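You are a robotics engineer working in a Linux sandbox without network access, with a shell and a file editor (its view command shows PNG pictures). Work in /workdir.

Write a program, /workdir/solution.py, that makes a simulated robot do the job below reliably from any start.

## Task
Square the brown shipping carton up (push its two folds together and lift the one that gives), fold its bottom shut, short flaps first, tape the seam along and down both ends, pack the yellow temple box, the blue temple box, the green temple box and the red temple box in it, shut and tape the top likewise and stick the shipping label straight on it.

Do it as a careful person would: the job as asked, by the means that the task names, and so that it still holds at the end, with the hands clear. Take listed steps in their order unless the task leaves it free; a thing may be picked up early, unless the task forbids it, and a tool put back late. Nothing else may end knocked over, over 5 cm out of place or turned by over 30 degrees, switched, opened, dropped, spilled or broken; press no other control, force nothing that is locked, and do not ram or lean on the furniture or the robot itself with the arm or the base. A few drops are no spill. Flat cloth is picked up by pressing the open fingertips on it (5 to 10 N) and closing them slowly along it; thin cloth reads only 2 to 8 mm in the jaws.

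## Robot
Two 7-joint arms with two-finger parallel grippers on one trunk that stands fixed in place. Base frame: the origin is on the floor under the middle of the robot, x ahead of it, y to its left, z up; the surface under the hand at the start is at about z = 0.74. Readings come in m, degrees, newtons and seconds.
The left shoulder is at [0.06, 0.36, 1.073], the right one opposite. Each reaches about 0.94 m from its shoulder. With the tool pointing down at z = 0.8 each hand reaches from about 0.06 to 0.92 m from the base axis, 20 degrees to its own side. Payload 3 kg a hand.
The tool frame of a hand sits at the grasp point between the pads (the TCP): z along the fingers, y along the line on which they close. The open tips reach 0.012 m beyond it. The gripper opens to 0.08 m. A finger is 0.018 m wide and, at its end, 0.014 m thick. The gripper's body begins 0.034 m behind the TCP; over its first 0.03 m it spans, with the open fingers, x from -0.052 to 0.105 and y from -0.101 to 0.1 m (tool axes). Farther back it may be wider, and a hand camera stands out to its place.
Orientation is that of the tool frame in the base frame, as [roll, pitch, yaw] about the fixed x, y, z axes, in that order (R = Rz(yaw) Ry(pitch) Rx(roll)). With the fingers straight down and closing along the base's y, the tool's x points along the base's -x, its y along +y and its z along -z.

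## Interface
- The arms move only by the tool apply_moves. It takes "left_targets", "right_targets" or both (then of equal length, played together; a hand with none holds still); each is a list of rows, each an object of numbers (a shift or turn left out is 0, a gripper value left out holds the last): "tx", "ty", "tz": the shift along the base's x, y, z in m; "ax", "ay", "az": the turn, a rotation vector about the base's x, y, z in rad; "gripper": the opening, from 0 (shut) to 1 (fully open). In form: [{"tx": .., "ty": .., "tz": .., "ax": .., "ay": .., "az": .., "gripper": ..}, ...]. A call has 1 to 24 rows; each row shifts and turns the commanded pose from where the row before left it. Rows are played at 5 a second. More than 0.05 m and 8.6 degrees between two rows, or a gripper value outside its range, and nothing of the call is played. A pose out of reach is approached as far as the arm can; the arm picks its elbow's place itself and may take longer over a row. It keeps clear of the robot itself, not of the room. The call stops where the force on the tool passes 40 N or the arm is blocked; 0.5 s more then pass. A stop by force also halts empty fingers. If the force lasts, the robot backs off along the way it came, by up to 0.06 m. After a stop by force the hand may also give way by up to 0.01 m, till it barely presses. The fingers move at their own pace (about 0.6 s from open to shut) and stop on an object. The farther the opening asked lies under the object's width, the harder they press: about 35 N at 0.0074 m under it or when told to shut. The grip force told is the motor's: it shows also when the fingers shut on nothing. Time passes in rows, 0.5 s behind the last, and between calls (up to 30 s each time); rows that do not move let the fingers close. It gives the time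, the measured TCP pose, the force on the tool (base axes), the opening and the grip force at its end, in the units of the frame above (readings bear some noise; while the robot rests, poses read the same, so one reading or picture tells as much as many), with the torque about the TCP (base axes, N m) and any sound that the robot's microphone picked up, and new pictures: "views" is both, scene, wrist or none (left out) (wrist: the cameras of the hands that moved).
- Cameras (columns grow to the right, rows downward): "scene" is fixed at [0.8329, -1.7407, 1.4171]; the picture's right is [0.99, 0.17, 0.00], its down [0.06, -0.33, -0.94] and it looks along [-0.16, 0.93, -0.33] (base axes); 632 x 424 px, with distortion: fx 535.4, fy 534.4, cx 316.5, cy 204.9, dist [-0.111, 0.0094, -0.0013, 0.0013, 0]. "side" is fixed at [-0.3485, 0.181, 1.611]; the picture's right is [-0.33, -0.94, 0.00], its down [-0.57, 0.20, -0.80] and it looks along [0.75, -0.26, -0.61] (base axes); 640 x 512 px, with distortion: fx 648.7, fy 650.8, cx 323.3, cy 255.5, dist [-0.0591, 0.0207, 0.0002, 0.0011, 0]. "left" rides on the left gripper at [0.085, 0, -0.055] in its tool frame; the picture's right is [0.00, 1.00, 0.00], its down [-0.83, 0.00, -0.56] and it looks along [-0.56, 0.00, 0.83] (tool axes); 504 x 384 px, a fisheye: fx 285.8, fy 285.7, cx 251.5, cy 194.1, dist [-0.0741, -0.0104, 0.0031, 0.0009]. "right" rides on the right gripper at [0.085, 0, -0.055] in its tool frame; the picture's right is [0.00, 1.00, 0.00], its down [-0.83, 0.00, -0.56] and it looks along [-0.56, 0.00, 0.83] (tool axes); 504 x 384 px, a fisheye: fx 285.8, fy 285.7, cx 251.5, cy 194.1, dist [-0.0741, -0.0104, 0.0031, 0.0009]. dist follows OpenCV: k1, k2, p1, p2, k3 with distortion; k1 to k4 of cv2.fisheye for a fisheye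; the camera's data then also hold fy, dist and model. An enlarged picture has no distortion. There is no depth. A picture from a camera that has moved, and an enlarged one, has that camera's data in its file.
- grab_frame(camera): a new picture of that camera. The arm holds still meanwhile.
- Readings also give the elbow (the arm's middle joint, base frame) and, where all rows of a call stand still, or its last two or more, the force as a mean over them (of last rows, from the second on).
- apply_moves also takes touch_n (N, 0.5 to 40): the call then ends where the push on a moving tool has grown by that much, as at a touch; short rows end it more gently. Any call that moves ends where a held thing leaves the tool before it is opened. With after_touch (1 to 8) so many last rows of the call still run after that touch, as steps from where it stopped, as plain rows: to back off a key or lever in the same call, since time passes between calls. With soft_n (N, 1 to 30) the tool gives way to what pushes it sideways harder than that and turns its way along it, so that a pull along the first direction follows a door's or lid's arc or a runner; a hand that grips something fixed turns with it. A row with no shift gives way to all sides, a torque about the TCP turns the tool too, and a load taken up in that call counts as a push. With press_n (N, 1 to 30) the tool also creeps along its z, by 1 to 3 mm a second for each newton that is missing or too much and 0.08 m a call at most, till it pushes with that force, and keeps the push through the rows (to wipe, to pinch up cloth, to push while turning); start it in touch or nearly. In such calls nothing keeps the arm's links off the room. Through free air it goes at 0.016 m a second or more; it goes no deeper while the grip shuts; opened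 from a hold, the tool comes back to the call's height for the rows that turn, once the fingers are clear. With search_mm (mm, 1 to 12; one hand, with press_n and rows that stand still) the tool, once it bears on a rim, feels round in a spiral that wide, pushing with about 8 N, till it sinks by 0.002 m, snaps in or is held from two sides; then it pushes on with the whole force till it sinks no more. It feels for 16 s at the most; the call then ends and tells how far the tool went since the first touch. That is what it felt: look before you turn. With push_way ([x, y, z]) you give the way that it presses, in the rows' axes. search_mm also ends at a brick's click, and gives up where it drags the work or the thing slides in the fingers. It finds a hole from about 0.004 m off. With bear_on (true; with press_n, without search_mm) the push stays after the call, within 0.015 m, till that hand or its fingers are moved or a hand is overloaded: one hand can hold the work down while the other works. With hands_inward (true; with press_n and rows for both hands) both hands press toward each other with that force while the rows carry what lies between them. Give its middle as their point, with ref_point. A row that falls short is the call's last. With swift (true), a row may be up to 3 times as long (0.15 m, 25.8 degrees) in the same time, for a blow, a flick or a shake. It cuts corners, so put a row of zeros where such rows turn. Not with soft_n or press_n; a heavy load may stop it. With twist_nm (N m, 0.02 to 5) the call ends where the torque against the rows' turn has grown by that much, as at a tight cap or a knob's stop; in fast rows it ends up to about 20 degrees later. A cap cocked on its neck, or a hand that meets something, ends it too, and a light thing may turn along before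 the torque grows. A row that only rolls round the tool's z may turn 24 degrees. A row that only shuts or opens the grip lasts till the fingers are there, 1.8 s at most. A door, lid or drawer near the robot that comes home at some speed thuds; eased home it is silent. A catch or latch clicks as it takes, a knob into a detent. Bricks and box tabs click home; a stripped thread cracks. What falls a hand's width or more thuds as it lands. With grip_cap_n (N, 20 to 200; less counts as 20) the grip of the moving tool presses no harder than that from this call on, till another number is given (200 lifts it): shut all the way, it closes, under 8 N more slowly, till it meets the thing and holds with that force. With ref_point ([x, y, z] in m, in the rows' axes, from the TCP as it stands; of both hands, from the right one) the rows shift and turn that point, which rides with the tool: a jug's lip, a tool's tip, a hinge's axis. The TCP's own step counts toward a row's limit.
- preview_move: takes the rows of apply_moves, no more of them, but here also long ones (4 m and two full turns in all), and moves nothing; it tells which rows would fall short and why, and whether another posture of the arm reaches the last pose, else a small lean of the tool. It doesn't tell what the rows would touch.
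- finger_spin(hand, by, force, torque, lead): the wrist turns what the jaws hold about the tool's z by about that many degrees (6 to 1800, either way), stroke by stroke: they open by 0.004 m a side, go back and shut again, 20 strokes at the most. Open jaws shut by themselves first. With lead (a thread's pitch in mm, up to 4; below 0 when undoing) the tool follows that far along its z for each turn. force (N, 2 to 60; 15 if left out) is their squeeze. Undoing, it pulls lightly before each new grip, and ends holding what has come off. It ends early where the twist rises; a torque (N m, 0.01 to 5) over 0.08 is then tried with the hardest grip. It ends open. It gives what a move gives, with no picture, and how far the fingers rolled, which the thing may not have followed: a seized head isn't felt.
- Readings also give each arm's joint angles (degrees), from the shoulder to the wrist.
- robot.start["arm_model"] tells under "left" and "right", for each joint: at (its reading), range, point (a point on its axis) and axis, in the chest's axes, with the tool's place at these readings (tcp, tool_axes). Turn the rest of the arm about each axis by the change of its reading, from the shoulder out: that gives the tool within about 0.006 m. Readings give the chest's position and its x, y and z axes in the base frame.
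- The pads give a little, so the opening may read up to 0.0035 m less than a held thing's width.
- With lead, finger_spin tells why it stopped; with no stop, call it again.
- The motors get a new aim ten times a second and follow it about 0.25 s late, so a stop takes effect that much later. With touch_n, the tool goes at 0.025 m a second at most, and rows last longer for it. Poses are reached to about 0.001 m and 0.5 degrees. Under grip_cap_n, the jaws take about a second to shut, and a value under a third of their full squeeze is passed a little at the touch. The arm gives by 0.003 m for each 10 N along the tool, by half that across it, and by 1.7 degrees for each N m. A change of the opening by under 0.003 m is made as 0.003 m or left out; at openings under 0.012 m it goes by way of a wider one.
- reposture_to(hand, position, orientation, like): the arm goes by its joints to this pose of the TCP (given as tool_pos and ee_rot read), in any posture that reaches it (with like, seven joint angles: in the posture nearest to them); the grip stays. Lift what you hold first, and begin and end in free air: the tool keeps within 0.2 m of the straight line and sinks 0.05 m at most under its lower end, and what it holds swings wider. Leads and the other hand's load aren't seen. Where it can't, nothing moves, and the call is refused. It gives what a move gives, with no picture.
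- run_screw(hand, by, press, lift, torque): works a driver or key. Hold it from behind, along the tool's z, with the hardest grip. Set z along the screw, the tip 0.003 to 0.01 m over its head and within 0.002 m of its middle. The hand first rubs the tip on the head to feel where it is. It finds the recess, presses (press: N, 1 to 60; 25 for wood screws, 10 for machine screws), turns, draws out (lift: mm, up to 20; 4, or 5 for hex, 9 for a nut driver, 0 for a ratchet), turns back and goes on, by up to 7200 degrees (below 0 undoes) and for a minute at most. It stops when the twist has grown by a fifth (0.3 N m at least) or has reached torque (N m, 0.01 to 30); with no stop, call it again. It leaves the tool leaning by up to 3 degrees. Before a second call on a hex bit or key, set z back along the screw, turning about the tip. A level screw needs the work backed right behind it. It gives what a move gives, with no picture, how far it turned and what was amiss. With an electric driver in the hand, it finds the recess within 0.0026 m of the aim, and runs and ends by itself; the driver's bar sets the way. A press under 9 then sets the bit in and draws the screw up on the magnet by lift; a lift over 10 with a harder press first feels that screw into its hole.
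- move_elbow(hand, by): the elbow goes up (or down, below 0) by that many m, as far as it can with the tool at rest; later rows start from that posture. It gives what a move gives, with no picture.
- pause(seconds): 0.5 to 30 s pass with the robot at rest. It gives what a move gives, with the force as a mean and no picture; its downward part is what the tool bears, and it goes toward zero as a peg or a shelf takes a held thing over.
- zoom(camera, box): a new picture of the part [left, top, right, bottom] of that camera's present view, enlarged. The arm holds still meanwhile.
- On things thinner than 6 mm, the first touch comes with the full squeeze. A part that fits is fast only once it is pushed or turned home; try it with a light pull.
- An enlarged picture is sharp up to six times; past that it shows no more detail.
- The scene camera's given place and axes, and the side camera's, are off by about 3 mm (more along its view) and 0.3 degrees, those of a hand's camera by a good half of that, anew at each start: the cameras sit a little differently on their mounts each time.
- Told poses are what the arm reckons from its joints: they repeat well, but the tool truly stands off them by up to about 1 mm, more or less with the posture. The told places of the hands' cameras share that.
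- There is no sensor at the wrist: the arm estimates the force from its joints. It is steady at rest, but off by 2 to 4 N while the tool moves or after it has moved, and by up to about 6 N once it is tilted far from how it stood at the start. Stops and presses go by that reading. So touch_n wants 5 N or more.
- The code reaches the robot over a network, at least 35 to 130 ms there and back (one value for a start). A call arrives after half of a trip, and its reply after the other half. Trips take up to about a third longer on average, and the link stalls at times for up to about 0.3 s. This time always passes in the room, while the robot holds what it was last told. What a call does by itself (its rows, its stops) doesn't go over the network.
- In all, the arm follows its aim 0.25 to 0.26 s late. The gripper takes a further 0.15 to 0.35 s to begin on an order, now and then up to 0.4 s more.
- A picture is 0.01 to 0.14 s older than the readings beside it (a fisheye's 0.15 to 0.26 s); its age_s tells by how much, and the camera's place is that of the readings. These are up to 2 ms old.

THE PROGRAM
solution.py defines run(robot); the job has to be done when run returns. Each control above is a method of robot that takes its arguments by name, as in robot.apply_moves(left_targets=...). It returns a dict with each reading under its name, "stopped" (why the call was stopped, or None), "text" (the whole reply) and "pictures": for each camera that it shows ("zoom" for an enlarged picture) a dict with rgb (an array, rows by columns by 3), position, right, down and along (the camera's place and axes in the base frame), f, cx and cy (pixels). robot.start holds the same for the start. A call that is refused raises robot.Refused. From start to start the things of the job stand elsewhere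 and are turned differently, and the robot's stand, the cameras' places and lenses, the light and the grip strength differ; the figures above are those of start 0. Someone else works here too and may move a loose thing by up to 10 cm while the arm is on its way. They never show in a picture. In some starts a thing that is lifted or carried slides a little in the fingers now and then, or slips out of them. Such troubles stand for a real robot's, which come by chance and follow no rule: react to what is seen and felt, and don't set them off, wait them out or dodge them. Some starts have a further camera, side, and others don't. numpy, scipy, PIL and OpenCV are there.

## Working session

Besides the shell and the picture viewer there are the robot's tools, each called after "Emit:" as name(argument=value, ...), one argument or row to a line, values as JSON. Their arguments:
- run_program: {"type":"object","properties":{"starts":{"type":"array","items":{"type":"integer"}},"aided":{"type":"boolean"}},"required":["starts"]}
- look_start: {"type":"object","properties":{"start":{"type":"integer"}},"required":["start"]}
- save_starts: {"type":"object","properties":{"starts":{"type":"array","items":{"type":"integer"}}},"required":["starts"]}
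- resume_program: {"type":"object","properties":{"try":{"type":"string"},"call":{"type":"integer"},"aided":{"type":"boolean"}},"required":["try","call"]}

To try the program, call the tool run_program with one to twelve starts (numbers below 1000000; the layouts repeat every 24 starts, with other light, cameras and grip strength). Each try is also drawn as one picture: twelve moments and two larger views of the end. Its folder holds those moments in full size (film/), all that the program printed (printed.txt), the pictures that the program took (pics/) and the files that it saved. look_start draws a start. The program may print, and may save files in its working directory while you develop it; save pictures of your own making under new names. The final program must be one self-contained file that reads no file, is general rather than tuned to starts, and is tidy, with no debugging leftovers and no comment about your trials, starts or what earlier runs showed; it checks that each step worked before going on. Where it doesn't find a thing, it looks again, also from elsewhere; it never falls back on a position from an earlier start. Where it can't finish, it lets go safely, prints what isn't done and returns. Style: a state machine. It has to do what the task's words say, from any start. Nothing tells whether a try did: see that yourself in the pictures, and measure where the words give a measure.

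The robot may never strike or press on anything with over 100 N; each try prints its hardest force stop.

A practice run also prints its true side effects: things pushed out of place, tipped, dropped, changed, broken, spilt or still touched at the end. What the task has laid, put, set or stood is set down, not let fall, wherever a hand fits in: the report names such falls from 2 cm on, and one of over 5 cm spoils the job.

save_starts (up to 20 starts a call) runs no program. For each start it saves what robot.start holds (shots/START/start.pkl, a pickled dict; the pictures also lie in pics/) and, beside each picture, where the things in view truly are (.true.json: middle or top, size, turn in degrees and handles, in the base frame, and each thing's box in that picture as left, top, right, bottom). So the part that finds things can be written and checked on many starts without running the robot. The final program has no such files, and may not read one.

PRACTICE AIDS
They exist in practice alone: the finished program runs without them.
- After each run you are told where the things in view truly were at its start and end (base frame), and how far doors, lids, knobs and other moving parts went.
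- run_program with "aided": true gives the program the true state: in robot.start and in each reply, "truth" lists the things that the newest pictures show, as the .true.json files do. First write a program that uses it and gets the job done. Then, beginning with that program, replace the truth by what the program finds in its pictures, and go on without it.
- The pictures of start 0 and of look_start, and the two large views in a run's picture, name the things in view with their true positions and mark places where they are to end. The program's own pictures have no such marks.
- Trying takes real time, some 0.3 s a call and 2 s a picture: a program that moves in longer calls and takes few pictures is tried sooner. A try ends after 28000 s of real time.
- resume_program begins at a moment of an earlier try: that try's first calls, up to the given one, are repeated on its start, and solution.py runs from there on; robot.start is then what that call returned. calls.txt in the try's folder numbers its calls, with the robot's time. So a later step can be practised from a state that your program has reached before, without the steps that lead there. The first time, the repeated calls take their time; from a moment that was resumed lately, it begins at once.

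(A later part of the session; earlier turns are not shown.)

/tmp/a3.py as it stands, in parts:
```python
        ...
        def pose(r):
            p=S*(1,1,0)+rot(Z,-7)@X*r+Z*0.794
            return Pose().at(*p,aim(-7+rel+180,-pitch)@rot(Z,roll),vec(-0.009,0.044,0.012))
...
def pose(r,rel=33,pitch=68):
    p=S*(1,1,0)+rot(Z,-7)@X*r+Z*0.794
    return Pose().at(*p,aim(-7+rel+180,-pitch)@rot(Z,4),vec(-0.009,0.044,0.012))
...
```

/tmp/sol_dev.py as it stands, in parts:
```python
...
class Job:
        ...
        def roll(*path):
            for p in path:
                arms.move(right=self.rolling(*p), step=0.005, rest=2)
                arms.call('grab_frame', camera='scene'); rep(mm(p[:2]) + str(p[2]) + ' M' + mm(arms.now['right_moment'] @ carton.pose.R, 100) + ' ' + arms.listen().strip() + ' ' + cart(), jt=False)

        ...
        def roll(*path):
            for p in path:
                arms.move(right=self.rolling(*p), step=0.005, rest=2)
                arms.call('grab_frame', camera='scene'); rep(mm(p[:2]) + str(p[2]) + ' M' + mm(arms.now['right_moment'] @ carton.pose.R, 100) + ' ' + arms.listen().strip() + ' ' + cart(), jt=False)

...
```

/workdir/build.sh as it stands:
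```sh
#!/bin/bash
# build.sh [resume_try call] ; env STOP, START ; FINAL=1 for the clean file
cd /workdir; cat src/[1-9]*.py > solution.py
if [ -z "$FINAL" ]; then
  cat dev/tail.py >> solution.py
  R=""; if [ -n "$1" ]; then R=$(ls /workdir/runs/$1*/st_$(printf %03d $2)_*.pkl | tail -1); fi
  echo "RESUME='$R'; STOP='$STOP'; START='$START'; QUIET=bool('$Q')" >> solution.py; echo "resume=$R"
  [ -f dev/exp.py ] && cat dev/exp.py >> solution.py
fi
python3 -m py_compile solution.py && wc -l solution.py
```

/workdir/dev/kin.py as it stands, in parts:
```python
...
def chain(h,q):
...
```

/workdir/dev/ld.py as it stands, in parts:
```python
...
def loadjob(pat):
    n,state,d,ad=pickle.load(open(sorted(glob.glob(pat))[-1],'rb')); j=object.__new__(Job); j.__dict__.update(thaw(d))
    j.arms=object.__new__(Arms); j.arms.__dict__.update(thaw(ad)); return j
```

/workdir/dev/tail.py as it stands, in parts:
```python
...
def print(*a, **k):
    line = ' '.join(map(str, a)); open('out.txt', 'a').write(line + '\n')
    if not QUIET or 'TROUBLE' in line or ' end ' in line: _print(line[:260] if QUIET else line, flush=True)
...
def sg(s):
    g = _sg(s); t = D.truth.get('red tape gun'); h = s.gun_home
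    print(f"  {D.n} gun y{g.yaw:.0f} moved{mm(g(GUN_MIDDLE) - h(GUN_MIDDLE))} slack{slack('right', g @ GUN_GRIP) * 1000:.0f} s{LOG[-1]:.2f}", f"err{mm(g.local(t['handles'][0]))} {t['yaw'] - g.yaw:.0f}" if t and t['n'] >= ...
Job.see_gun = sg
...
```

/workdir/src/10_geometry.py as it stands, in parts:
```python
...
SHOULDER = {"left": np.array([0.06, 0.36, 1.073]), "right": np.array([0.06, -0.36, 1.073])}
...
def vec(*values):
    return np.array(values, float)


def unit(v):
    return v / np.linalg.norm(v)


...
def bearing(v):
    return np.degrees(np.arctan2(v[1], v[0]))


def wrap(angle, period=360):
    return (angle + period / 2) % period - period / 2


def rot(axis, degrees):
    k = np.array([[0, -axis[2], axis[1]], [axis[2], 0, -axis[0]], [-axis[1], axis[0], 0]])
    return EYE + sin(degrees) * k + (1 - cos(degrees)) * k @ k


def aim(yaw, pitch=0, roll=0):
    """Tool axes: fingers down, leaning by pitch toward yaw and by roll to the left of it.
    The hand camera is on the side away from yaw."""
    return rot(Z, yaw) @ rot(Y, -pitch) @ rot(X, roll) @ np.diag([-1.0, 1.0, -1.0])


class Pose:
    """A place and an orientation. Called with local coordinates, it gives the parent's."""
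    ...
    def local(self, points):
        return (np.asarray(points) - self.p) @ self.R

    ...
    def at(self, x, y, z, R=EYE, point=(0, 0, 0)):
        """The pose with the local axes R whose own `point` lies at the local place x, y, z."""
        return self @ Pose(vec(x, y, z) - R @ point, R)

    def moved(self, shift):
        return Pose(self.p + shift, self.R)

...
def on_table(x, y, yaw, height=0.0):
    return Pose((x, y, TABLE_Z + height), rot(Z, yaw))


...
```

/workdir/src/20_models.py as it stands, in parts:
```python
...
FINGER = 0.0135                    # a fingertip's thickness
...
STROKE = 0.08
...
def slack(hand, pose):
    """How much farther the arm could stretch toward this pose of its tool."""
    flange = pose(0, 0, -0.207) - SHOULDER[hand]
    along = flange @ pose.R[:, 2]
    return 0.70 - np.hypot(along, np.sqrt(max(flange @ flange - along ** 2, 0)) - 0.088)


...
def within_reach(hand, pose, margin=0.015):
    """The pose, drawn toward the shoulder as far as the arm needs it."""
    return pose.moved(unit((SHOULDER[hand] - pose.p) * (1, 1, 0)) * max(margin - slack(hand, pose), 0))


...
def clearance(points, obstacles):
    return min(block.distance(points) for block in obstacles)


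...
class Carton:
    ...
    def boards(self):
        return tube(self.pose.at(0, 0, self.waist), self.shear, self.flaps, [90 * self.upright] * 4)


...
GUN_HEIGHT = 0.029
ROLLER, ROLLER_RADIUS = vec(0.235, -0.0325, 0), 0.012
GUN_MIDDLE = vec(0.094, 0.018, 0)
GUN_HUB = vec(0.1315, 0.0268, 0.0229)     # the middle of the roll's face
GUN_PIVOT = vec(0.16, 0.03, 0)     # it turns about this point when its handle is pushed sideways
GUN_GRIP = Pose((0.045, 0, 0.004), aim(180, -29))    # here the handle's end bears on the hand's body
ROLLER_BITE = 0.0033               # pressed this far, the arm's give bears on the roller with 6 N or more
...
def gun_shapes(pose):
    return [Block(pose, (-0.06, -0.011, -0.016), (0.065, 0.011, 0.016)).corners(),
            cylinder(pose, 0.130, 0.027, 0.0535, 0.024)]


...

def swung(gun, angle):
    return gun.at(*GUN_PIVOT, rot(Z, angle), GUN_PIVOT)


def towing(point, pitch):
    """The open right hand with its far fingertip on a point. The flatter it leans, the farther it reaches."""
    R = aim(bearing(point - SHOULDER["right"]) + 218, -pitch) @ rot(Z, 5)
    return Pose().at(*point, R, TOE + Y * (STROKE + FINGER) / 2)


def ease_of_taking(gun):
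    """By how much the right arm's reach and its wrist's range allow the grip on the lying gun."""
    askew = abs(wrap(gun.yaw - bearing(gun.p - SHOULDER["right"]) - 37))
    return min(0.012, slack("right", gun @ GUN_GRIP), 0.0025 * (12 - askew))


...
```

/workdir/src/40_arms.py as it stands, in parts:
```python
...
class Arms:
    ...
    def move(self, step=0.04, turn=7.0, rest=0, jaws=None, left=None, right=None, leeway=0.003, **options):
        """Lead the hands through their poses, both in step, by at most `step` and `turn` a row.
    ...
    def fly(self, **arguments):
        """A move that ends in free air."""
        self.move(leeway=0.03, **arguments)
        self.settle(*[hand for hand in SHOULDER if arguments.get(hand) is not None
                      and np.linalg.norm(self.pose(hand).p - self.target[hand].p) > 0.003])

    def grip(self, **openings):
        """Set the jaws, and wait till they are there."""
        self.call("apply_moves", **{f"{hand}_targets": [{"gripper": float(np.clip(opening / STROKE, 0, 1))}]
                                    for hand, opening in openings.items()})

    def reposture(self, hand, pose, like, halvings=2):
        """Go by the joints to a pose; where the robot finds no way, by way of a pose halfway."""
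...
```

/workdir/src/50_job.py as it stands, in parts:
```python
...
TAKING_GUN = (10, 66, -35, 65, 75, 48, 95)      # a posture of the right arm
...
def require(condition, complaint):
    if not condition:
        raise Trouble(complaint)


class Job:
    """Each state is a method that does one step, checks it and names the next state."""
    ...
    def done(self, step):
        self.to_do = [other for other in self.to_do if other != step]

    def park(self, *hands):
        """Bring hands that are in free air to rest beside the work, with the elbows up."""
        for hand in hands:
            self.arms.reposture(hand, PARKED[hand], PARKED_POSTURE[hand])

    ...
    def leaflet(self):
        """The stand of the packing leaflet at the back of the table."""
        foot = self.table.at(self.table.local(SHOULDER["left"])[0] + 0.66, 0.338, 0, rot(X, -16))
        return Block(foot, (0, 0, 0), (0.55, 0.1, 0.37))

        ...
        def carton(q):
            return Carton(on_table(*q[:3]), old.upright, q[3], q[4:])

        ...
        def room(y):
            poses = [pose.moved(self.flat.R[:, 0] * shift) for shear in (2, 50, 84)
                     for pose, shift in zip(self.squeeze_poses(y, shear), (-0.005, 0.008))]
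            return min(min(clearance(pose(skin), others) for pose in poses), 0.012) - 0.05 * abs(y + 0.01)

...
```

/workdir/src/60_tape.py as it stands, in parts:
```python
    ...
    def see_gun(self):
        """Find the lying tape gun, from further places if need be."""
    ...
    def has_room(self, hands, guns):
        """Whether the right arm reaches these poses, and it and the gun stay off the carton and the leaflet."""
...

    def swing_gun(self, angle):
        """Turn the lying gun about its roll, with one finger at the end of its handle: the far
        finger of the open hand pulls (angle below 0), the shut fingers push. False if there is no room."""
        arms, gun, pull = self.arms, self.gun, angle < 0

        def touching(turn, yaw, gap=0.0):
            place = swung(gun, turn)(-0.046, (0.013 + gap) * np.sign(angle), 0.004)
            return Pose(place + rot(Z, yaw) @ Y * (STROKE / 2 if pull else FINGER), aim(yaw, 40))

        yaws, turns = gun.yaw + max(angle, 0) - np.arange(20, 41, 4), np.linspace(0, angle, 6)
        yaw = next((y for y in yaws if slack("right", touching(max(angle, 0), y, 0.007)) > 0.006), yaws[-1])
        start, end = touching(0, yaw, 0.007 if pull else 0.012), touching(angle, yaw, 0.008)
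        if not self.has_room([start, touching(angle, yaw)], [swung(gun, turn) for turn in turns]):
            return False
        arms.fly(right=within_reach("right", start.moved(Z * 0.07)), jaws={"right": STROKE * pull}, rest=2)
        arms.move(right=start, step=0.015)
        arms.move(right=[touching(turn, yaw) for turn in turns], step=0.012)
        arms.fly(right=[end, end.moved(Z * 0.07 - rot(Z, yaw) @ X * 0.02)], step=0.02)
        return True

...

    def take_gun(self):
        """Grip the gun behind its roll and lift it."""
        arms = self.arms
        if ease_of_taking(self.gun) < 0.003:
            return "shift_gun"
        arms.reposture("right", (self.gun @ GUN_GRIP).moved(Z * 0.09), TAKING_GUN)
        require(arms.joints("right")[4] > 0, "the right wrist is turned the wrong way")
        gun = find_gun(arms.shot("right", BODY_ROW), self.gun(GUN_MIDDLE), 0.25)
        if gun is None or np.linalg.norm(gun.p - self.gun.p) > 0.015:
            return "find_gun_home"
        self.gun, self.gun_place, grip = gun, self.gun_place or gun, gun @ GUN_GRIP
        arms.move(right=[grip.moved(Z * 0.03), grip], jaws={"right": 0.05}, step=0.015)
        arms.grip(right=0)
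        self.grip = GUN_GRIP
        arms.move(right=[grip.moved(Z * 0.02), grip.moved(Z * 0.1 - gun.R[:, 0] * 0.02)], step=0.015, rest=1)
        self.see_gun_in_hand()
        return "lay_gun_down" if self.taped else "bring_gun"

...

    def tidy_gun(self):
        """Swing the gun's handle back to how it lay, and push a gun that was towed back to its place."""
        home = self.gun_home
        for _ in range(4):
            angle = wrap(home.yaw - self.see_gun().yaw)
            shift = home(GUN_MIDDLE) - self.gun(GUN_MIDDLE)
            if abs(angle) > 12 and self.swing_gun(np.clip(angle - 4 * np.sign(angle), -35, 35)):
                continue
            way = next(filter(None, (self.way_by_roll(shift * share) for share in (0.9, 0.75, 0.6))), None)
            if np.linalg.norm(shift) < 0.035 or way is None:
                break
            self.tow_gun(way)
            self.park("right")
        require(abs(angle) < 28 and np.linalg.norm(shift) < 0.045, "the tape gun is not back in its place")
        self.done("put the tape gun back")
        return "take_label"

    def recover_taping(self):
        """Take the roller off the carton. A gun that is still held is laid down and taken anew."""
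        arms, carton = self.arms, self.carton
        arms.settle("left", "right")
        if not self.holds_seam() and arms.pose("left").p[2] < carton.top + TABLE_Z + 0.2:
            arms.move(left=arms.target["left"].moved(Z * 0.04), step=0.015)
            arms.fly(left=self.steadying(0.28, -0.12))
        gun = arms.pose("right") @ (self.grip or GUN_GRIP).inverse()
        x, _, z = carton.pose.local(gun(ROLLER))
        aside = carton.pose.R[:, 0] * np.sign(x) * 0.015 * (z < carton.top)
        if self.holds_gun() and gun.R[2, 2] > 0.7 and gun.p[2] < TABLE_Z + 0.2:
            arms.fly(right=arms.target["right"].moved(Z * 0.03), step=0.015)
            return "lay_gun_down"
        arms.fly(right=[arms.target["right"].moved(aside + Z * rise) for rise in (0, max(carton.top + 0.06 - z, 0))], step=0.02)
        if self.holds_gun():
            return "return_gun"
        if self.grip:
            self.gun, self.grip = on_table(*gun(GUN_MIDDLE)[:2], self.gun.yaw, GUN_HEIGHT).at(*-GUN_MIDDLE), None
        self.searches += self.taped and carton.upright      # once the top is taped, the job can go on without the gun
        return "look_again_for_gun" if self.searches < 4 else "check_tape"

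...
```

```bash
cd /workdir; cp -r src hist/src_094; python3 - <<'EOF'
import re
f='src/60_tape.py'; s=open(f).read()
a=s.index("    def swing_gun(self, angle):"); b=s.index("    def take_gun(self):")
new='''    def way_of_swinging(self, gun, angle):
        """The hand's poses that turn the lying gun about its roll, with one finger at the end of its handle:
        the far finger of the open hand pulls (angle below 0), the shut fingers push. None if there is no room."""

        def touching(turn, yaw, gap=0.0):
            place = swung(gun, turn)(-0.046, (0.013 + gap) * np.sign(angle), 0.004)
            return Pose(place + rot(Z, yaw) @ Y * (STROKE / 2 if angle < 0 else FINGER), aim(yaw, 40))

        yaws, turns = gun.yaw + max(angle, 0) - np.arange(20, 41, 4), np.linspace(0, angle, 6)
        yaw = next((y for y in yaws if slack("right", touching(max(angle, 0), y, 0.007)) > 0.006), yaws[-1])
        way = [touching(0, yaw, 0.007 if angle < 0 else 0.012), *(touching(turn, yaw) for turn in turns),
               touching(angle, yaw, 0.008)]
        return way if self.has_room([way[0], way[-2]], [swung(gun, turn) for turn in turns]) else None

    def swing_gun(self, angle):
        arms, (start, *stroke, end) = self.arms, self.way_of_swinging(self.gun, angle)
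        arms.fly(right=within_reach("right", start.moved(Z * 0.07)), jaws={"right": STROKE * (angle < 0)}, rest=2)
        arms.move(right=start, step=0.015)
        arms.move(right=stroke, step=0.012)
        arms.fly(right=[end, end.moved(Z * 0.07 - 0.02 * unit(end.R[:, 2] * (1, 1, 0)))], step=0.02)

    def easing_swing(self, gun, ease):
        """The angle of the swing after which the gun is best taken; None if none makes it so easy."""
        angle = max((side * angle for angle in range(6, 46, 2) for side in (-1, 1)),
                    key=lambda angle: ease_of_taking(swung(gun, angle)))
        return angle if ease_of_taking(swung(gun, angle)) > ease and self.way_of_swinging(gun, angle) else None

    def way_of_towing(self, spot, guns):
        """The hand's poses with a fingertip on a spot of the gun in these poses; None if there is no room."""
        ways = ([towing(gun(spot), pitch) for gun in guns] for pitch in (35, 45, 55, 67))
        return next((way for way in ways if self.has_room(way, guns)), None)

    def way_by_roll(self, gun, shift):
        """A way that shifts the gun by the near rim of its roll."""
        hub = gun(GUN_HUB)
        rim = gun.local(hub + 0.042 * unit((SHOULDER["right"] - hub) * (1, 1, 0)))
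        return self.way_of_towing(rim, [gun.moved(shift * share) for share in np.linspace(0, 1, 4)])

    def way_by_handle(self, gun):
        """A way that draws the roll nearer by the handle, or first turns a handle that points elsewhere."""
        turn = wrap(bearing(gun(GUN_HEEL) - SHOULDER["right"]) + 29 - gun.yaw)
        if abs(turn) < 40:
            plans = [[gun, gun.at(-0.04, 0, 0)]]
        else:
            plans = [[swung(gun, angle, GUN_HEEL) for angle in np.linspace(0, np.clip(turn, -most, most), 7)]
                     for most in (90, 50)]
        ways = (self.way_of_towing(vec(x, 0, 0.016), guns) for guns in plans for x in (-0.05, -0.055, -0.025, 0.005))
        return next(filter(None, ways), None)

    def tow_gun(self, way):
        """Press the fingertip on the lying gun and lead it along a way."""
        arms = self.arms
        arms.grip(right=STROKE)
        arms.reposture("right", within_reach("right", way[0].moved(Z * 0.13), 0.03), TAKING_GUN)
        arms.fly(right=[way[0].moved(Z * 0.04), way[0].moved(Z * 0.008)], step=0.015)
        arms.move(right=way[0].moved(-Z * 0.018), step=0.002, touch_n=7, leeway=0.01)
        way = [pose.moved(Z * (arms.target["right"].p[2] - pose.p[2])) for pose in way]
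        arms.move(right=way[1:], step=0.01, leeway=0.01)
        arms.fly(right=[way[-1].moved(Z * 0.035), within_reach("right", way[-1].moved(Z * 0.15), 0.03)], step=0.015)
        self.park("right")

    def shift_gun(self):
        """Swing the gun's handle into reach. A gun that lies too far off or too askew for that is towed:
        by its roll to where it can be swung, else by its handle, else to where that can be got at."""
        gun = self.gun
        shifts = [rot(Z, course) @ X * length for length in np.arange(0.04, 0.21, 0.02) for course in range(0, 360, 20)]
        ways = itertools.chain(
            (self.way_by_roll(gun, shift) for shift in shifts if self.easing_swing(gun.moved(shift), 0.011)),
            (self.way_by_handle(gun) for _ in range(1)),
            (self.way_by_roll(gun, shift) for shift in shifts if self.way_by_handle(gun.moved(shift))))
        if angle := self.easing_swing(gun, 0.003):
            self.swing_gun(angle)
        else:
            way = next(filter(None, ways), None)
            require(way, "the tape gun is out of reach")
            self.tow_gun(way)
        self.see_gun()
        return "take_gun"

    def find_gun_home(self):
        """Where someone has moved the gun to, it belongs from now on."""
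        last = self.gun
        if np.linalg.norm(self.see_gun()(GUN_MIDDLE) - last(GUN_MIDDLE)) > 0.02:
            self.gun_home, self.gun_place = self.gun, None
        return "take_gun"

'''
s=s[:a]+new+s[b:]
a=s.index("    def tidy_gun(self):"); b=s.index("    def recover_taping(self):")
new='''    def tidy_gun(self):
        """Swing the gun's handle back to how it lay, and push a gun that was towed back to its place."""
        home = self.gun_home
        for _ in range(4):
            gun = self.see_gun()
            angle, shift = wrap(home.yaw - gun.yaw), home(GUN_MIDDLE) - gun(GUN_MIDDLE)
            swing = np.clip(angle - 4 * np.sign(angle), -35, 35)
            way = next(filter(None, (self.way_by_roll(gun, shift * share) for share in (0.9, 0.75, 0.6))), None)
            if abs(angle) > 12 and self.way_of_swinging(gun, swing):
                self.swing_gun(swing)
            elif np.linalg.norm(shift) > 0.035 and way:
                self.tow_gun(way)
            else:
                break
        require(abs(angle) < 28 and np.linalg.norm(shift) < 0.045, "the tape gun is not back in its place")
        self.done("put the tape gun back")
        return "take_label"

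'''
s=s[:a]+new+s[b:]
open(f,'w').write(s)
f='src/20_models.py'; s=open(f).read()
s=s.replace('''def swung(gun, angle):
    return gun.at(*GUN_PIVOT, rot(Z, angle), GUN_PIVOT)''','''def swung(gun, angle, pivot=GUN_PIVOT):
    return gun.at(*pivot, rot(Z, angle), pivot)''')
s=s.replace('''GUN_GRIP = Pose(''','''GUN_HEEL = vec(0.085, 0.027, 0)    # and about this one when its handle is pressed down, too
GUN_GRIP = Pose(''',1)
open(f,'w').write(s)
EOF
cat > dev/gt.py <<'EOF'
from ins import *
import copy,time
T=Pose((0,0,.74),rot(Z,-45))
def sim(j,gun):
    j=copy.copy(j); j.gun=gun; out=[]; memo={}
    def swing(angle): j.gun=swung(j.gun,angle); out.append(f'swing{angle}')
    def wot(spot,guns):
        w=Job.way_of_towing(j,spot,guns)
        if w: memo[id(w)]=(w,spot,guns)
        return w
    def tow(way):
        _,spot,guns=memo[id(way)]; j.gun=guns[-1]
        out.append(('roll' if spot[2]>0.02 else f'handle{spot[0]*1000:.0f}')+f'({wrap(guns[-1].yaw-guns[0].yaw):.0f},{np.round(1000*T.R.T@(guns[-1](GUN_HEEL)-guns[0](GUN_HEEL)))[:2]})')
    j.swing_gun=swing; j.tow_gun=tow; j.way_of_towing=wot; j.see_gun=lambda: j.gun; j.done=lambda s:None
    sim.j=j
    for _ in range(6):
        if ease_of_taking(j.gun)>=0.003: return True,out
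        try: j.shift_gun()
        except Trouble: return False,out
    return False,out
if __name__=='__main__':
    seen={}
    for f in sorted(glob.glob('runs/0[7-9]*/st_*_find_gun_home.pkl')):
        s=int(f.split('start')[1].split('/')[0])%24; j=loadjob(f)
        if j.gun_place is None and not j.carton.upright and s not in seen: seen[s]=j
    seen[6]=loadjob('runs/094_start30/st_086_shift_gun.pkl')
    for s,j in sorted(seen.items()):
        t=time.time(); ok,o=sim(j,j.gun); n=len(o); k=sim.j
        try: k.tidy_gun(); r='back'
        except Trouble: r='NOT back'
        print(s,ok,o[:n],'|',o[n:],r,np.round(np.linalg.norm(k.gun(GUN_MIDDLE)-k.gun_home(GUN_MIDDLE)),3),f'{time.time()-t:.1f}s')
    print('180',sim(seen[12],on_table(1.04,-0.517,114.5,GUN_HEIGHT)))
    for s in (12,)*(len(sys.argv)>1):
      j=seen[s]
      for x in (0.22,0.3,0.38,0.46):
        for y in (-0.02,0.05,0.13,0.2):
            row=''
            hub=j.carton.pose(x,y,0)
            for yaw in range(-150,181,30):
                g=on_table(*hub[:2],yaw,GUN_HEIGHT).at(-0.1315,-0.0268,0)
                if clearance(np.vstack(gun_shapes(g)+[g(ROLLER)]),j.carton.boards()+[j.leaflet()])<0 or j.table.local(hub)[1]<0.03: row+=' .'; continue
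                ok,o=sim(j,g); row+=f' {len(o)}' if ok else ' X'
            print(s,x,y,f"r{np.linalg.norm((hub-SHOULDER['right'])[:2]):.2f} v{j.table.local(hub)[1]:.2f}",row,flush=True)
EOF
python3 dev/gt.py
```

```text
0 True ['swing-24'] | ['swing20.0'] back 0.005 0.1s
1 True ['swing-28'] | ['swing24.0'] back 0.005 0.1s
2 True ['swing-28'] | ['swing24.0'] back 0.005 0.1s
3 True ['swing-26'] | ['swing22.0'] back 0.005 0.1s
4 True ['swing-24'] | ['swing20.0'] back 0.005 0.1s
5 True ['swing-30'] | ['swing26.0'] back 0.005 0.1s
6 True ['handle-50(0,[  6. -40.])', 'roll(0,[-36. -17.])', 'swing-38'] | ['swing34.0', 'roll(0,[26. 43.])'] back 0.017 1.0s
7 True ['swing-28'] | ['swing24.0'] back 0.005 0.0s
8 True ['swing-36'] | ['swing32.0'] back 0.005 0.0s
9 True ['swing-24'] | ['swing20.0'] back 0.005 0.0s
10 True ['swing-30'] | ['swing26.0'] back 0.005 0.0s
11 True ['swing-28'] | ['swing24.0'] back 0.005 0.0s
12 True ['swing-28'] | ['swing24.0'] back 0.005 0.0s
13 True ['swing-26'] | ['swing22.0'] back 0.005 0.0s
15 True ['swing-28'] | ['swing24.0'] back 0.005 0.0s
16 True ['swing-28'] | ['swing24.0'] back 0.005 0.0s
17 True ['swing-26'] | ['swing22.0'] back 0.005 0.0s
18 True ['swing-30'] | ['swing26.0'] back 0.005 0.0s
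19 True ['swing-30'] | ['swing26.0'] back 0.005 0.0s
20 True ['swing-34'] | ['swing30.0'] back 0.005 0.0s
21 True ['swing-30'] | ['swing26.0'] back 0.005 0.0s
22 True ['swing-28'] | ['swing24.0'] back 0.005 0.0s
23 True ['swing-24'] | ['swing20.0'] back 0.005 0.0s
180 (True, ['roll(0,[-34. -73.])', 'handle5(-90,[0. 0.])'])
```

```bash
cd /workdir; python3 - <<'EOF'
f='src/60_tape.py'; s=open(f).read()
a=s.index("    def shift_gun(self):"); b=s.index("    def find_gun_home(self):")
new='''    def ways_into_reach(self, gun):
        """By the roll to where a swing will do; else by the handle; else by the roll to where that can be got at."""
        shifts = [rot(Z, course) @ X * length for length in np.arange(0.05, 0.22, 0.02) for course in range(0, 360, 20)]
        yield from (self.way_by_roll(gun, shift) for shift in shifts if self.easing_swing(gun.moved(shift * 0.8), 0.011))
        yield self.way_by_handle(gun)
        yield from (self.way_by_roll(gun, shift) for shift in shifts if self.way_by_handle(gun.moved(shift * 0.8)))

    def shift_gun(self):
        """Swing the gun's handle into reach. A gun that lies too far off or too askew for that is towed."""
        if angle := self.easing_swing(self.gun, 0.003):
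            self.swing_gun(angle)
        else:
            way = next(filter(None, self.ways_into_reach(self.gun)), None)
            require(way, "the tape gun is out of reach")
            self.tow_gun(way)
        self.see_gun()
        return "take_gun"

'''
s=s[:a]+new+s[b:]
open(f,'w').write(s)
EOF
python3 dev/gt.py | grep -E "^(6|180) "; sed -i 's/print(f"  {D.n} gun y{g.yaw:.0f} moved{mm(g(GUN_MIDDLE) - h(GUN_MIDDLE))}/print(f"  {D.n} gun y{g.yaw:.0f} moved{mm(s.table.R.T @ (g(GUN_MIDDLE) - h(GUN_MIDDLE)))}/' dev/tail.py; STOP=bring_gun ./build.sh 094_start30 86; ls runs/094_start30/st_086*
```

```text
6 True ['handle-50(0,[  6. -40.])', 'roll(0,[-45. -21.])', 'swing-34'] | ['swing30.0', 'roll(0,[39. 56.])'] back 0.008 1.3s
180 (True, ['roll(0,[-38. -82.])', 'handle5(-90,[0. 0.])'])
resume=/workdir/runs/094_start30/st_086_take_gun.pkl
2208 solution.py
runs/094_start30/st_086_shift_gun.pkl
runs/094_start30/st_086_take_gun.pkl
```

Emit:
resume_program(
  try="094_start30",
  call=86,
  aided=true,
)

```text
start 30: the program ran to its end; ended at 255 s after 30 calls; force stops 0; side effects: ship carton back bottom is still touched; ship carton front bottom is still touched; ship gun is still touched; picture: runs/095_start30/film.png
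truly, at the start (base frame, m): yellow temple box middle [0.541, -0.151, 0.757], turned 47.0 degrees; brown shipping carton inside top [0.629, -0.294, 0.828], turned -45.0 degrees; blue temple box middle [0.46, -0.143, 0.757], turned -134.0 degrees; green temple box middle [0.645, -0.045, 0.757], turned 23.0 degrees; red temple box middle [0.536, 0.006, 0.757], turned 40.0 degrees; shipping label middle [0.689, 0.113, 0.815], turned -43.0 degrees; brown shipping carton left bottom flap middle [0.572, -0.3, 0.749], turned to 0.0 degrees (shut 90.0, open 0.0); brown shipping carton front bottom flap middle [0.594, -0.328, 0.742], turned to 0.0 degrees (shut 90.0, open 0.0); brown shipping carton left wall middle [0.637, -0.237, 0.749], turned to 2.0 degrees (shut 90.0, open 0.0); brown shipping carton left top flap middle [0.701, -0.174, 0.749], turned to 0.0 degrees (shut 90.0, open 0.0); label feeder middle [0.706, 0.133, 0.777], turned -43.0 degrees; brown shipping carton front top flap middle [0.728, -0.196, 0.742], turned to 0.0 degrees (shut 90.0, open 0.0); brown shipping carton back bottom flap middle [0.714, -0.449, 0.752], turned to 0.0 degrees (shut 90.0, open 0.0); brown shipping carton back wall middle [0.78, -0.383, 0.752], turned to 178.0 degrees (shut 90.0, open 0.0); brown shipping carton right bottom flap middle [0.741, -0.471, 0.745], turned to -0.0 degrees (shut 90.0, open 0.0); brown shipping carton right wall middle [0.805, -0.409, 0.745], turned to 2.0 degrees (shut 90.0, open 0.0)
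truly, at the end (base frame, m): brown shipping carton middle [0.603, -0.328, 0.876], turned -55.0 degrees; yellow temple box middle [0.54, -0.15, 0.757], turned 49.0 degrees; brown shipping carton inside top [0.674, -0.278, 0.921], turned -55.0 degrees; blue temple box middle [0.46, -0.143, 0.757], turned -134.0 degrees; green temple box middle [0.645, -0.045, 0.757], turned 23.0 degrees; red temple box middle [0.536, 0.006, 0.757], turned 40.0 degrees; shipping label middle [0.689, 0.113, 0.815], turned -43.0 degrees; brown shipping carton left bottom flap middle [0.629, -0.217, 0.923], turned to 89.7 degrees (shut 90.0, open 0.0); brown shipping carton left wall middle [0.606, -0.181, 0.876], turned to 87.7 degrees (shut 90.0, open 0.0); red tape gun middle [0.89, -0.518, 0.868], turned 23.0 degrees; brown shipping carton front bottom flap middle [0.638, -0.303, 0.929], turned to 87.7 degrees (shut 90.0, open 0.0); brown shipping carton back bottom flap middle [0.713, -0.258, 0.929], turned to 86.9 degrees (shut 90.0, open 0.0); brown shipping carton back wall middle [0.748, -0.233, 0.876], turned to 92.3 degrees (shut 90.0, open 0.0); brown shipping carton left top flap middle [0.605, -0.18, 0.786], turned to -0.7 degrees (shut 90.0, open 0.0); brown shipping carton right bottom flap middle [0.722, -0.344, 0.923], turned to 89.7 degrees (shut 90.0, open 0.0); brown shipping carton right wall middle [0.746, -0.38, 0.876], turned to 87.7 degrees (shut 90.0, open 0.0)
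truly, parts that move: brown shipping carton left bottom flap turns from 90 (shut) to 0 (open) degrees: 0 at the start, -0.3 to 131.2 on the way, 89.7 at the end; brown shipping carton front bottom flap turns from 90 (shut) to 0 (open) degrees: 0 at the start, -1.5 to 90.3 on the way, 87.7 at the end; brown shipping carton left wall turns from 90 (shut) to 0 (open) degrees: 2 at the start, 2 to 132 on the way, 87.7 at the end; brown shipping carton left top flap turns from 90 (shut) to 0 (open) degrees: 0 at the start, -0.8 to 0 on the way, -0.7 at the end; brown shipping carton front top flap turns from 90 (shut) to 0 (open) degrees: 0 at the start, -1 to 2.5 on the way, 1.2 at the end; brown shipping carton back bottom flap turns from 90 (shut) to 0 (open) degrees: 0 at the start, -5.1 to 90.3 on the way, 86.9 at the end; brown shipping carton back wall turns from 90 (shut) to 0 (open) degrees: 178 at the start, 48 to 178 on the way, 92.3 at the end; brown shipping carton right bottom flap turns from 90 (shut) to 0 (open) degrees: -0 at the start, -0 to 130.1 on the way, 89.7 at the end
86 take_gun t=190 real=0
86 shift_gun t=190 real=0
  86-93 tow 2 from[922 -603 802] to[900 -634 802] slack-17
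  95 gun y52 moved[13 -39 0] slack-139 s0.84 
95 take_gun t=211 real=25
95 shift_gun t=211 real=25
  95-102 tow 4 from[947 -472 809] to[880 -449 809] slack-15
  104 gun y52 moved[-45 -66 0] slack-76 s0.85 
104 take_gun t=232 real=47
104 shift_gun t=232 real=47
  110 gun y22 moved[-80 -68 0] slack14 s0.83 
110 take_gun t=243 real=58
  116 inhand d[1 0 -0] piv-0.0 s0.50 w21.8 grip39 err h[0 -0 -0] c[-0 -0 -0]
116 end bring_gun real=73 ['tape its bottom', 'pack the boxes', 'fold its top', 'tape its top', 'put the tape gun back', 'stick the label on straight'] {'take_gun': 4}
```

```bash
cd /workdir; cat runs/092_start175/printed.txt; echo; cat runs/092_start179/printed.txt; ls runs/092_start179 runs/092_start179/film; ls runs/092_start179/pics | grep png | tr '\n' ' '; cat src/70_pack.py
```

```text
pick_box: the yellow box is not in the jaws
pick_box: stopped in row 5 (right hand): the force on the tool passed its limit at 40 N (the readings are from after the stop); the commanded pose is now the measured one
pick_box: stopped in row 6 (right hand): the force on the tool passed its limit at 40 N (the readings are from after the stop); the commanded pose is now the measured one
The carton is packed, taped and labelled.

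fold_long_flaps: stopped in row 6 (left hand): the force on the tool passed its limit at 40 N (the readings are from after the stop); the commanded pose is now the measured one
fold_long_flaps: stopped in row 5 (right hand): the force on the tool passed its limit at 40 N (the readings are from after the stop); the commanded pose is now the measured one
The carton is packed, taped and labelled.
runs/092_start179:
calls.txt
film
film.png
pics
printed.txt
solution.py

runs/092_start179/film:
00_0s.png
01_44s.png
02_81s.png
03_126s.png
04_190s.png
05_263s.png
06_406s.png
07_558s.png
08_733s.png
09_861s.png
10_1006s.png
11_1140s.png
000_left.png 000_right.png 000_scene.png 000_side.png 002_right.png 003_left.png 006_left.png 007_right.png 021_left.png 022_right.png 042_left.png 043_right.png 045_left.png 061_left.png 062_right.png 076_left.png 077_right.png 089_left.png 090_right.png 106_right.png 109_right.png 116_right.png 118_right.png 123_right.png 131_right.png 180_right.png 201_right.png 212_left.png 213_right.png 215_left.png 217_left.png 218_right.png 240_left.png 241_right.png 246_right.png 248_right.png 250_right.png 258_right.png 274_right.png 276_right.png 278_right.png 286_right.png 302_right.png 304_right.png 306_right.png 314_right.png 330_right.png 332_right.png 334_right.png 348_right.png 350_right.png 352_right.png 359_right.png 369_right.png 371_left.png 372_right.png 391_left.png 392_right.png 404_left.png 405_right.png 414_left.png 415_right.png 432_left.png 433_right.png 444_left.png 445_right.png 462_right.png 464_right.png 466_right.png 470_right.png 478_right.png 526_right.png 546_right.png 555_left.png 556_right.png 558_right.png 565_right.png 568_left.png 569_right.png 572_right.png 586_left.png 598_right.png 613_right.png 
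    # ---- turning over

    def clamping(self, axis, turn, tilt, gap=None):
        """Both hands at the carton's end walls, on an axis through them. The left one's open
        fingers turn the carton, which spins on a corner of the right one's fingertips."""
        edge, out = HEEL if tilt > 0 else TOE, END + (self.gap if gap is None else gap)
        return (axis.at(0, 0, 0, rot(X, turn)).at(-out, 0, edge[0], rot(Z, self.skew) @ aim(180, tilt - 90), edge),
                axis.at(out, 0, 0, rot(X, 35) @ aim(180, 48) @ rot(X, 6), TOE + Y * FINGER))

    def clamp(self, axis, turn, tilt):
        """Bring both hands into their postures over the carton's ends, and close in on the end
        walls till they hold firmly and both left fingers bear alike."""
        arms, along, upright = self.arms, axis.R[:, 0], self.carton.upright
        self.gap, self.skew = -0.001, (self.carton.shear - 90) * cos(turn)
        left, right = self.clamping(axis.moved(Z * (0.17 if upright else 0.12)), turn, tilt, 0.045 if upright else 0.03)
        if not upright:
            arms.fly(left=Pose(left.p + Z * 0.08 - along * 0.05, aim(axis.yaw + 60, 10)))
        arms.fly(left=arms.target["left"], jaws={"left": STROKE, "right": 0},
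                 right=Pose(right.p + Z * 0.08 + along * 0.05, aim(axis.yaw + 150, 10)))
        arms.reposture("right", right, (-45, 40, 35, 98, 35, 72, -162))
        arms.reposture("left", left, (45, 35, -10, 100, 70, 35, -100) if upright else (45, 18, 0, 118, 88, 8, 85))

        def load():
            return vec((arms.force("right") - arms.force("left")) @ along / 2, arms.now["left_moment"][2] * cos(turn))

        left, right = self.clamping(axis, turn, tilt, 0.012)
        arms.move(left=left, right=right, step=0.025, rest=1)
        free = load()
        for _ in range(14):
            left, right = self.clamping(axis, turn, tilt)
            arms.move(left=left, right=right, step=0.004)
            squeeze, twist = load() - free
            if squeeze > 14 and abs(twist) < 0.25:
                self.clamped = True
                return
            self.gap -= 0.001 * (squeeze <= 14)
            self.skew += 2 * twist * (squeeze > 4 and abs(twist) > 0.2)
        raise Trouble("the carton is not between the hands")

    def carry(self, *stations):
        """Lead the clamped carton through stations: its axis, its turn and the left hand's tilt."""
        path = []
        for (a, *before), (b, *after) in zip(stations, stations[1:]):
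            angles = np.subtract(after, before)
            count = int(max(np.linalg.norm(b.p - a.p) / 0.014, (np.degrees(np.linalg.norm(turn_between(a, b))) + np.hypot(*angles)) / 5)) + 1
            path += [self.clamping(between(a, b, i / count), *(before + angles * i / count)) for i in range(1, count + 1)]
        left, right = map(list, zip(*path))
        self.arms.move(left=left, right=right)

    def unclamp(self, drop):
        """Lower the carton till it stands, and draw the hands back from it."""
        arms, self.clamped = self.arms, False
        arms.move(**{hand: pose.moved(-Z * drop) for hand, pose in arms.target.items()}, step=0.004, touch_n=10)
        left, right = arms.target["left"], arms.target["right"]
        along = unit((right.p - left.p) * (1, 1, 0))
        for out, up, step in ((0.025, 0.005, 0.005), (0.05, 0.17, 0.04)):
            arms.fly(left=left.moved(Z * up - along * out), right=right.moved(Z * up + along * out), step=step)

    def packing_pose(self):
        """A place for the carton with room for both hands beside it, and for one at each box."""
        start, others = self.table.local(self.work_poses()[0].p)[0], self.obstacles()
        middles, skins = [block.pose.p for block in self.boxes.values()], (hand_skin(STROKE), hand_skin(0))

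        def room(pose):
            hands = self.clamping(pose.at(0, 0, AXIS), 180, -44, 0.015)
            return min(0.01, clearance(middles, Carton(pose, True).boards()) - 0.112, slack("left", hands[0]) - 0.015,
                       *[clearance(hand(skin), others) for hand, skin in zip(hands, skins)])

        return max((self.table.at(start + shift, 0.13, 0, rot(Z, yaw))
                    for shift in np.arange(0.06, 0.17, 0.015) for yaw in (-40, -45, -34, -50)), key=room)

    def turn_over(self):
        """Lift the carton between both hands, roll it over and set it on its taped bottom."""
        self.review_boxes()
        carton, goal = self.see_carton(flaps=SHUT), self.packing_pose()
        first, last = carton.pose.at(0, 0, carton.top - AXIS), goal.at(0, 0, AXIS)
        aloft = self.work_poses()[0].at(0.02, -0.005, 0.22, rot(Z, -25) @ rot(Y, 10))
        self.clamp(first, 0, 45)
        rolling = [(aloft, turn, np.interp(turn, (0, 60, 120, 180), (45, 14, 6, -22))) for turn in range(0, 181, 20)]
        self.carry((first, 0, 45), (first.moved(Z * 0.05), 0, 45), *rolling,
                   (last.moved(Z * 0.06), 180, -44), (last.moved(Z * 0.01), 180, -44))
        self.unclamp(0.011)
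        self.carton = Carton(goal, True, 180 - carton.shear, (1.3,) * 4)
        self.see_carton(flaps=UNBENT)
        self.park("left", "right")
        return "check_packing"

    # ---- packing

    def swing_to(self, goal, **options):
        """Lead the right hand, fingers down, to a goal; it turns the way that its wrist allows."""
        start = self.arms.target["right"]
        middle = (start.p + goal.p) / 2
        yaw = bearing(middle - SHOULDER["right"]) + 45 + (wrist_spin(start) + wrist_spin(goal)) / 2
        detour = np.degrees(np.linalg.norm(turn_between(start, goal))) > 90
        self.arms.fly(right=[Pose(middle, aim(yaw))] * int(detour) + [goal], turn=8, rest=1, **options)

    def next_colour(self):
        return next(colour for colour in PACKING_ORDER if colour in self.boxes)

    def see_boxes(self, reach):
        """Measure the boxes on the table that the open right hand sees. It gives their colours."""
        shot = self.arms.shot("right", BODY_ROW)
        shot.hiding += corners_of(hand_blocks(self.arms.pose("right"), STROKE - 0.006)[4:])
        shot.hiding.append(self.label((CORNERS - 0.5) * (LABEL + 0.008)))
        found = {colour: find_box(shot, colour, block.pose, reach) for colour, block in self.boxes.items()}
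        found = {colour: block for colour, block in found.items()
                 if block and np.linalg.norm(block.pose.p - self.boxes[colour].pose.p) < (reach * 1.5 if colour == self.next_colour() else 0.13)}
        self.boxes.update(found)
        return list(found)

    def look_for_box(self, colour):
        """Look where the box was, and then over the table."""
        middle = self.carton.pose.p
        places = [(self.boxes[colour].pose.p, 0.33)] + [(middle + self.table.R @ vec(x, y, 0), 0.42) for x, y in
                                                        ((-0.25, 0.05), (-0.1, 0.17), (0.15, 0), (-0.1, -0.05))]
        for place, distance in places:
            view = looking_at(place, distance, aim(bearing(place - SHOULDER["right"]), -5))
            self.swing_to(within_reach("right", view), jaws={"right": STROKE})
            self.boxes[colour] = box_block(on_table(*place[:2], 0))
            if colour in self.see_boxes(0.26):
                return
        raise Trouble(f"the {colour} box can't be seen")

    def room_for(self, colour, grip):
        """How freely the hand stands at a grip on a box."""
        others = self.obstacles(but=colour) + self.carton.boards()
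        skin = hand_skin(2 * self.boxes[colour].high[1] + 0.012)
        if slack("right", grip.moved(Z * 0.1)) < 0.01 or abs(wrist_spin(grip)) > 150:
            return -1.0
        return min(clearance(grip.moved(Z * z)(skin), others) for z in (0, 0.04))

    def best_grip(self, colour):
        """The grip for packing a box; failing that, the freest one. Also whether it is the former."""
        block = self.boxes[colour]

        def worth(grip):
            return min(self.room_for(colour, grip), 0.012) - 1e-5 * abs(wrist_spin(grip))

        grip = max((box_grip(block, end) for end in (0, 180)), key=worth)
        if worth(grip) > 0.002:
            return grip, True
        return max((box_grip(block, end, offset, pitch) for offset in (0, -0.015, 0.015, -0.03, 0.03, -0.04, 0.04)
                    for pitch in (0, -20, 20) for end in (0, 180)), key=worth), False

    def pick_box(self):
        """Find the next box, look again from right above it, grip it and lift it."""
        arms, colour = self.arms, self.next_colour()
        self.look_for_box(colour)
        for tries_left in (2, 1, 0):
            planned = self.boxes[colour].pose
            self.swing_to(self.best_grip(colour)[0].moved(Z * 0.1))
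            hidden = colour not in self.see_boxes(0.18)
            if hidden:
                self.look_for_box(colour)
            grip, final = self.best_grip(colour)
            still = np.linalg.norm(self.boxes[colour].pose.p - planned.p) < 0.012
            aligned = not hidden and (grip.R * arms.target["right"].R).sum() > 2.7
            require(still or tries_left, f"the {colour} box keeps moving")
            if still and (aligned or hidden):
                break
        if not aligned:
            self.swing_to(grip.moved(Z * 0.1))
        block = self.boxes[colour]
        arms.move(right=grip.moved(Z * 0.03), jaws={"right": 2 * block.high[1] + 0.012}, step=0.025, rest=1)
        require(not arms.move(right=grip, step=0.005, touch_n=9), f"a finger meets something at the {colour} box")
        arms.grip(right=0)
        out = out_from_under(self.label, block)
        arms.move(right=[grip.moved(Z * 0.012 + out), grip.moved(Z * 0.05 + out)], step=0.015)
        require(abs(arms.opening("right") - 2 * block.high[1]) < 0.006, f"the {colour} box is not in the jaws")
        self.held = Block(grip.inverse() @ block.pose, block.low, block.high)
        return "place_box" if final else "shift_box"

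    def shift_box(self):
        """Set the held box down at a free place nearby, to grip it anew."""
        arms, colour = self.arms, self.next_colour()
        old, others = self.boxes[colour].pose, self.obstacles(but=colour) + self.carton.boards()
        places = [self.table.at(x, y, 0, rot(Z, 90 + wrap(old.yaw - self.table.yaw - 90 + 90, 360) // 180 * 180))
                  for x in self.table.local(self.carton.pose.p)[0] - np.arange(0.24, 0.4, 0.03) for y in np.arange(0.09, 0.25, 0.03)]

        def worth(place):
            block = Block(place, self.held.low, self.held.high)
            room = min(0.015, clearance(block.skin(), others), self.room_for(colour, place @ self.held.pose.inverse()),
                       max(self.room_for(colour, box_grip(block, end)) for end in (0, 180)))
            return room - 0.02 * np.linalg.norm(place.p - old.p)

        place = max(places, key=worth)
        down = place @ self.held.pose.inverse()
        rise = max(0.12 + down.p[2] - arms.target["right"].p[2], 0)
        arms.move(right=arms.target["right"].moved(Z * rise), step=0.03)
        self.swing_to(down.moved(Z * (arms.target["right"].p[2] - down.p[2])), step=0.03)
        arms.move(right=down.moved(Z * 0.015), step=0.025)
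        arms.move(right=down, step=0.005, touch_n=7)
        arms.grip(right=2 * self.held.high[1] + 0.012)
        arms.fly(right=down.moved(Z * 0.12))
        self.boxes[colour], self.held = Block(place, self.held.low, self.held.high), None
        return "check_packing"

    def over_carton(self):
        """The right hand's pose for looking straight down into the open carton."""
        rim = self.carton.pose(0, 0, self.carton.crease + FLAP)
        views = [looking_at(rim, 0.24, aim(self.carton.pose.yaw + 90, pitch)) for pitch in (-20, -16, -12, -8)]
        return next((view for view in views if slack("right", view) > 0.025), views[-1])

    def look_inside(self):
        self.swing_to(self.over_carton())
        shot = self.arms.shot("right")
        return packed_spans(shot, self.see_carton([shot], flaps=UNBENT))

    def see_held_box(self, shot, colour):
        """Measure how the box sits in the jaws: it may slide and tilt between the pads."""
        hand, held = self.arms.pose("right"), self.held

        def seat(q):
            return Block(hand.at(*q[:3], rot(Y, q[3])) @ held.pose, held.low, held.high)

        view = View(shot, hand(0.03, 0, 0), 0.065, rim=0.001)
        evidence = view.filled(view.evidence(colour), [seat((x, y, 0, 0)).corners() for x in (-0.006, 0.006) for y in (-0.002, 0.002)])
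        found, score = fit([(view, evidence)], lambda q: [seat(q).corners()], np.zeros(4), (0.006, 0.001, 0.003, 4), rounds=16)
        require(score > 0.35, f"the {colour} box sits badly in the jaws")
        self.held = Block(hand.inverse() @ seat(found * (1, 0, 1, 1)).pose, held.low, held.high)
        return seat(found)

    def inside(self, x, z, y=0.021):
        """The right hand's fingertips in the carton. Off its middle, the hand leans to fit in."""
        lean = np.sign(x) * np.interp(abs(x), (0, 0.02, 0.025), (0, 6, 10))
        return self.carton.pose.at(x, y, z, rot(Y, -lean) @ aim(90, PACKING_PITCH), TIP)

    def enter(self):
        """Go in between the flaps: the hand's back goes first and makes room for its camera."""
        way = [self.inside(0, self.carton.crease + FLAP + z, y) for y, z in
               ((0.016, 0.04), (0.016, -0.055), (0.026, -0.062), (0.026, -0.078), (0.021, -0.09))]
        self.arms.move(right=way[0], step=0.03)
        require(not self.arms.move(right=way[1:], step=0.005, touch_n=9), "the hand does not pass between the flaps")

    def leave(self):
        """Draw the hand out of the carton, up its middle."""
        height = np.clip(self.arms.pose("right")(TIP)[2] - TABLE_Z + 0.005, 0.08, 0.225)
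        self.arms.move(right=[self.inside(0, height), self.inside(0, 0.225)], step=0.025)

    def place_box(self):
        """Lower the box into the carton and lean it on the rim of a short bottom flap."""
        arms, colour, x, view = self.arms, self.next_colour(), self.slot, self.over_carton()
        arms.move(right=between(arms.target["right"], Pose(view.p, arms.target["right"].R), 0.15).moved(Z * 0.17), step=0.03)
        self.swing_to(view, step=0.03)
        shot = arms.shot("right", BODY_ROW)
        block = self.see_held_box(shot, colour)
        if not -0.059 < (self.held.corners() @ rot(Y, -PACKING_PITCH).T)[:, 0].min() < -0.040:
            return "shift_box"
        shot.hiding.append(Block(block.pose, block.low - 0.002, block.high + 0.002).corners())
        shot.last_row = FINGER_ROW
        self.see_carton([shot], flaps=UNBENT)
        floor = 2 * BOARD + TABLE_Z - self.inside(0, 0)(self.held.corners())[:, 2].min()
        self.enter()
        arms.move(right=[self.inside(x, 0.07), self.inside(x, floor)], step=0.005, touch_n=8)
        if arms.pose("right")(TIP)[2] - TABLE_Z > floor + 0.018 and self.roomy:
            self.leave()
            return "shift_box"
        arms.grip(right=2 * self.held.high[1] + 0.008)
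        self.held = None
        arms.move(right=self.inside(0.92 * x, max(0.058, arms.pose("right")(TIP)[2] - TABLE_Z + 0.03)), step=0.015)
        if len(self.boxes) > 1:
            self.push_apart(-0.02 * np.sign(x), len(PACKING_ORDER) - len(self.boxes) + 1)
        self.leave()
        return "check_packing"

    def push_apart(self, x, count):
        """Come down between the boxes and push them toward the end walls: with the shut fingers,
        and farther by opening them, as far as so many boxes leave room."""
        arms, end = self.arms, 0.02 * np.sign(self.slot)
        arms.move(right=self.inside(x, 0.058), jaws={"right": 0}, step=0.015, rest=1)
        if arms.move(right=self.inside(x, 0.021), step=0.005, touch_n=8):
            return
        arms.move(right=[self.inside(end, 0.021)] + [self.inside(-0.6 * end, 0.021)] * (count > 2), step=0.008)
        arms.grip(right=0.064 if count > 2 else STROKE)
        arms.move(right=self.inside(-0.6 * end if count > 2 else -end, 0.021), step=0.008)
        arms.move(right=self.inside(0, 0.025), jaws={"right": 0.02}, step=0.004)

    def check_packing(self):
        """Note which boxes lie in the carton, and see that there is room for the next one."""
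        for tries_left in (2, 1, 0):
            spans = self.look_inside()
            self.boxes = {colour: block for colour, block in self.boxes.items() if colour not in spans}
            if not self.boxes:
                self.done("pack the boxes")
                return "bring_back"
            edges = [-LONG / 2, *np.ravel(sorted(spans.values(), key=min)), LONG / 2]
            low, high = max(zip(edges[::2], edges[1::2]), key=lambda gap: min(gap[1], 0.07) - max(gap[0], -0.07))
            middle = (low + high) / 2
            offset = np.clip(max(-low, high) - 0.045, 0.018, 0.025) if len(self.boxes) > 1 else min(abs(middle), 0.025)
            self.slot = offset if middle > 0 else -offset
            self.roomy = min(self.slot - low, high - self.slot) > BOX[1] / 2 + FINGER + 0.004
            if self.roomy or not tries_left:
                return "pick_box"
            self.enter()
            self.push_apart(np.clip(middle, -0.02, 0.02), len(spans))
            self.leave()

    def recover_packing(self):
        """Draw the hand up; a box that it still holds is set down and taken anew."""
        arms, hand = self.arms, self.arms.pose("right")
        arms.settle("right")
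        holds = self.held and abs(arms.opening("right") - 2 * self.held.high[1]) < 0.006
        tip = self.carton.pose.local(hand(TIP))
        if np.all(np.abs(tip) < (LONG / 2, SHORT / 2, 0.2)):
            self.leave()
        else:
            arms.fly(right=within_reach("right", hand.moved(Z * max(0.24 - tip[2], 0))), step=0.025)
        if holds:
            return "shift_box"
        self.held = None
        return "check_packing"

    def bring_back(self):
        """Carry the carton between both hands to where they can fold and tape it."""
        carton, goal = self.see_carton(flaps=UNBENT), self.work_pose()
        height, lift, *hold = (AXIS, 0, 180, -44) if carton.upright else (carton.top - AXIS, 0.01, 0, 45)
        first, last = carton.pose.at(0, 0, height), goal.at(0, 0, height)
        self.clamp(first, *hold)
        self.carry(*[(axis, *hold) for axis in (first, first.moved(Z * lift), last.moved(Z * lift))])
        self.unclamp(lift + 0.001)
        self.carton = Carton(goal, carton.upright, carton.shear, carton.flaps)
        self.see_carton(flaps=UNBENT)
        return "fold_short_flaps"
```

```bash
cd /workdir; Q=1 ./build.sh
```

```text
resume=
2208 solution.py
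```

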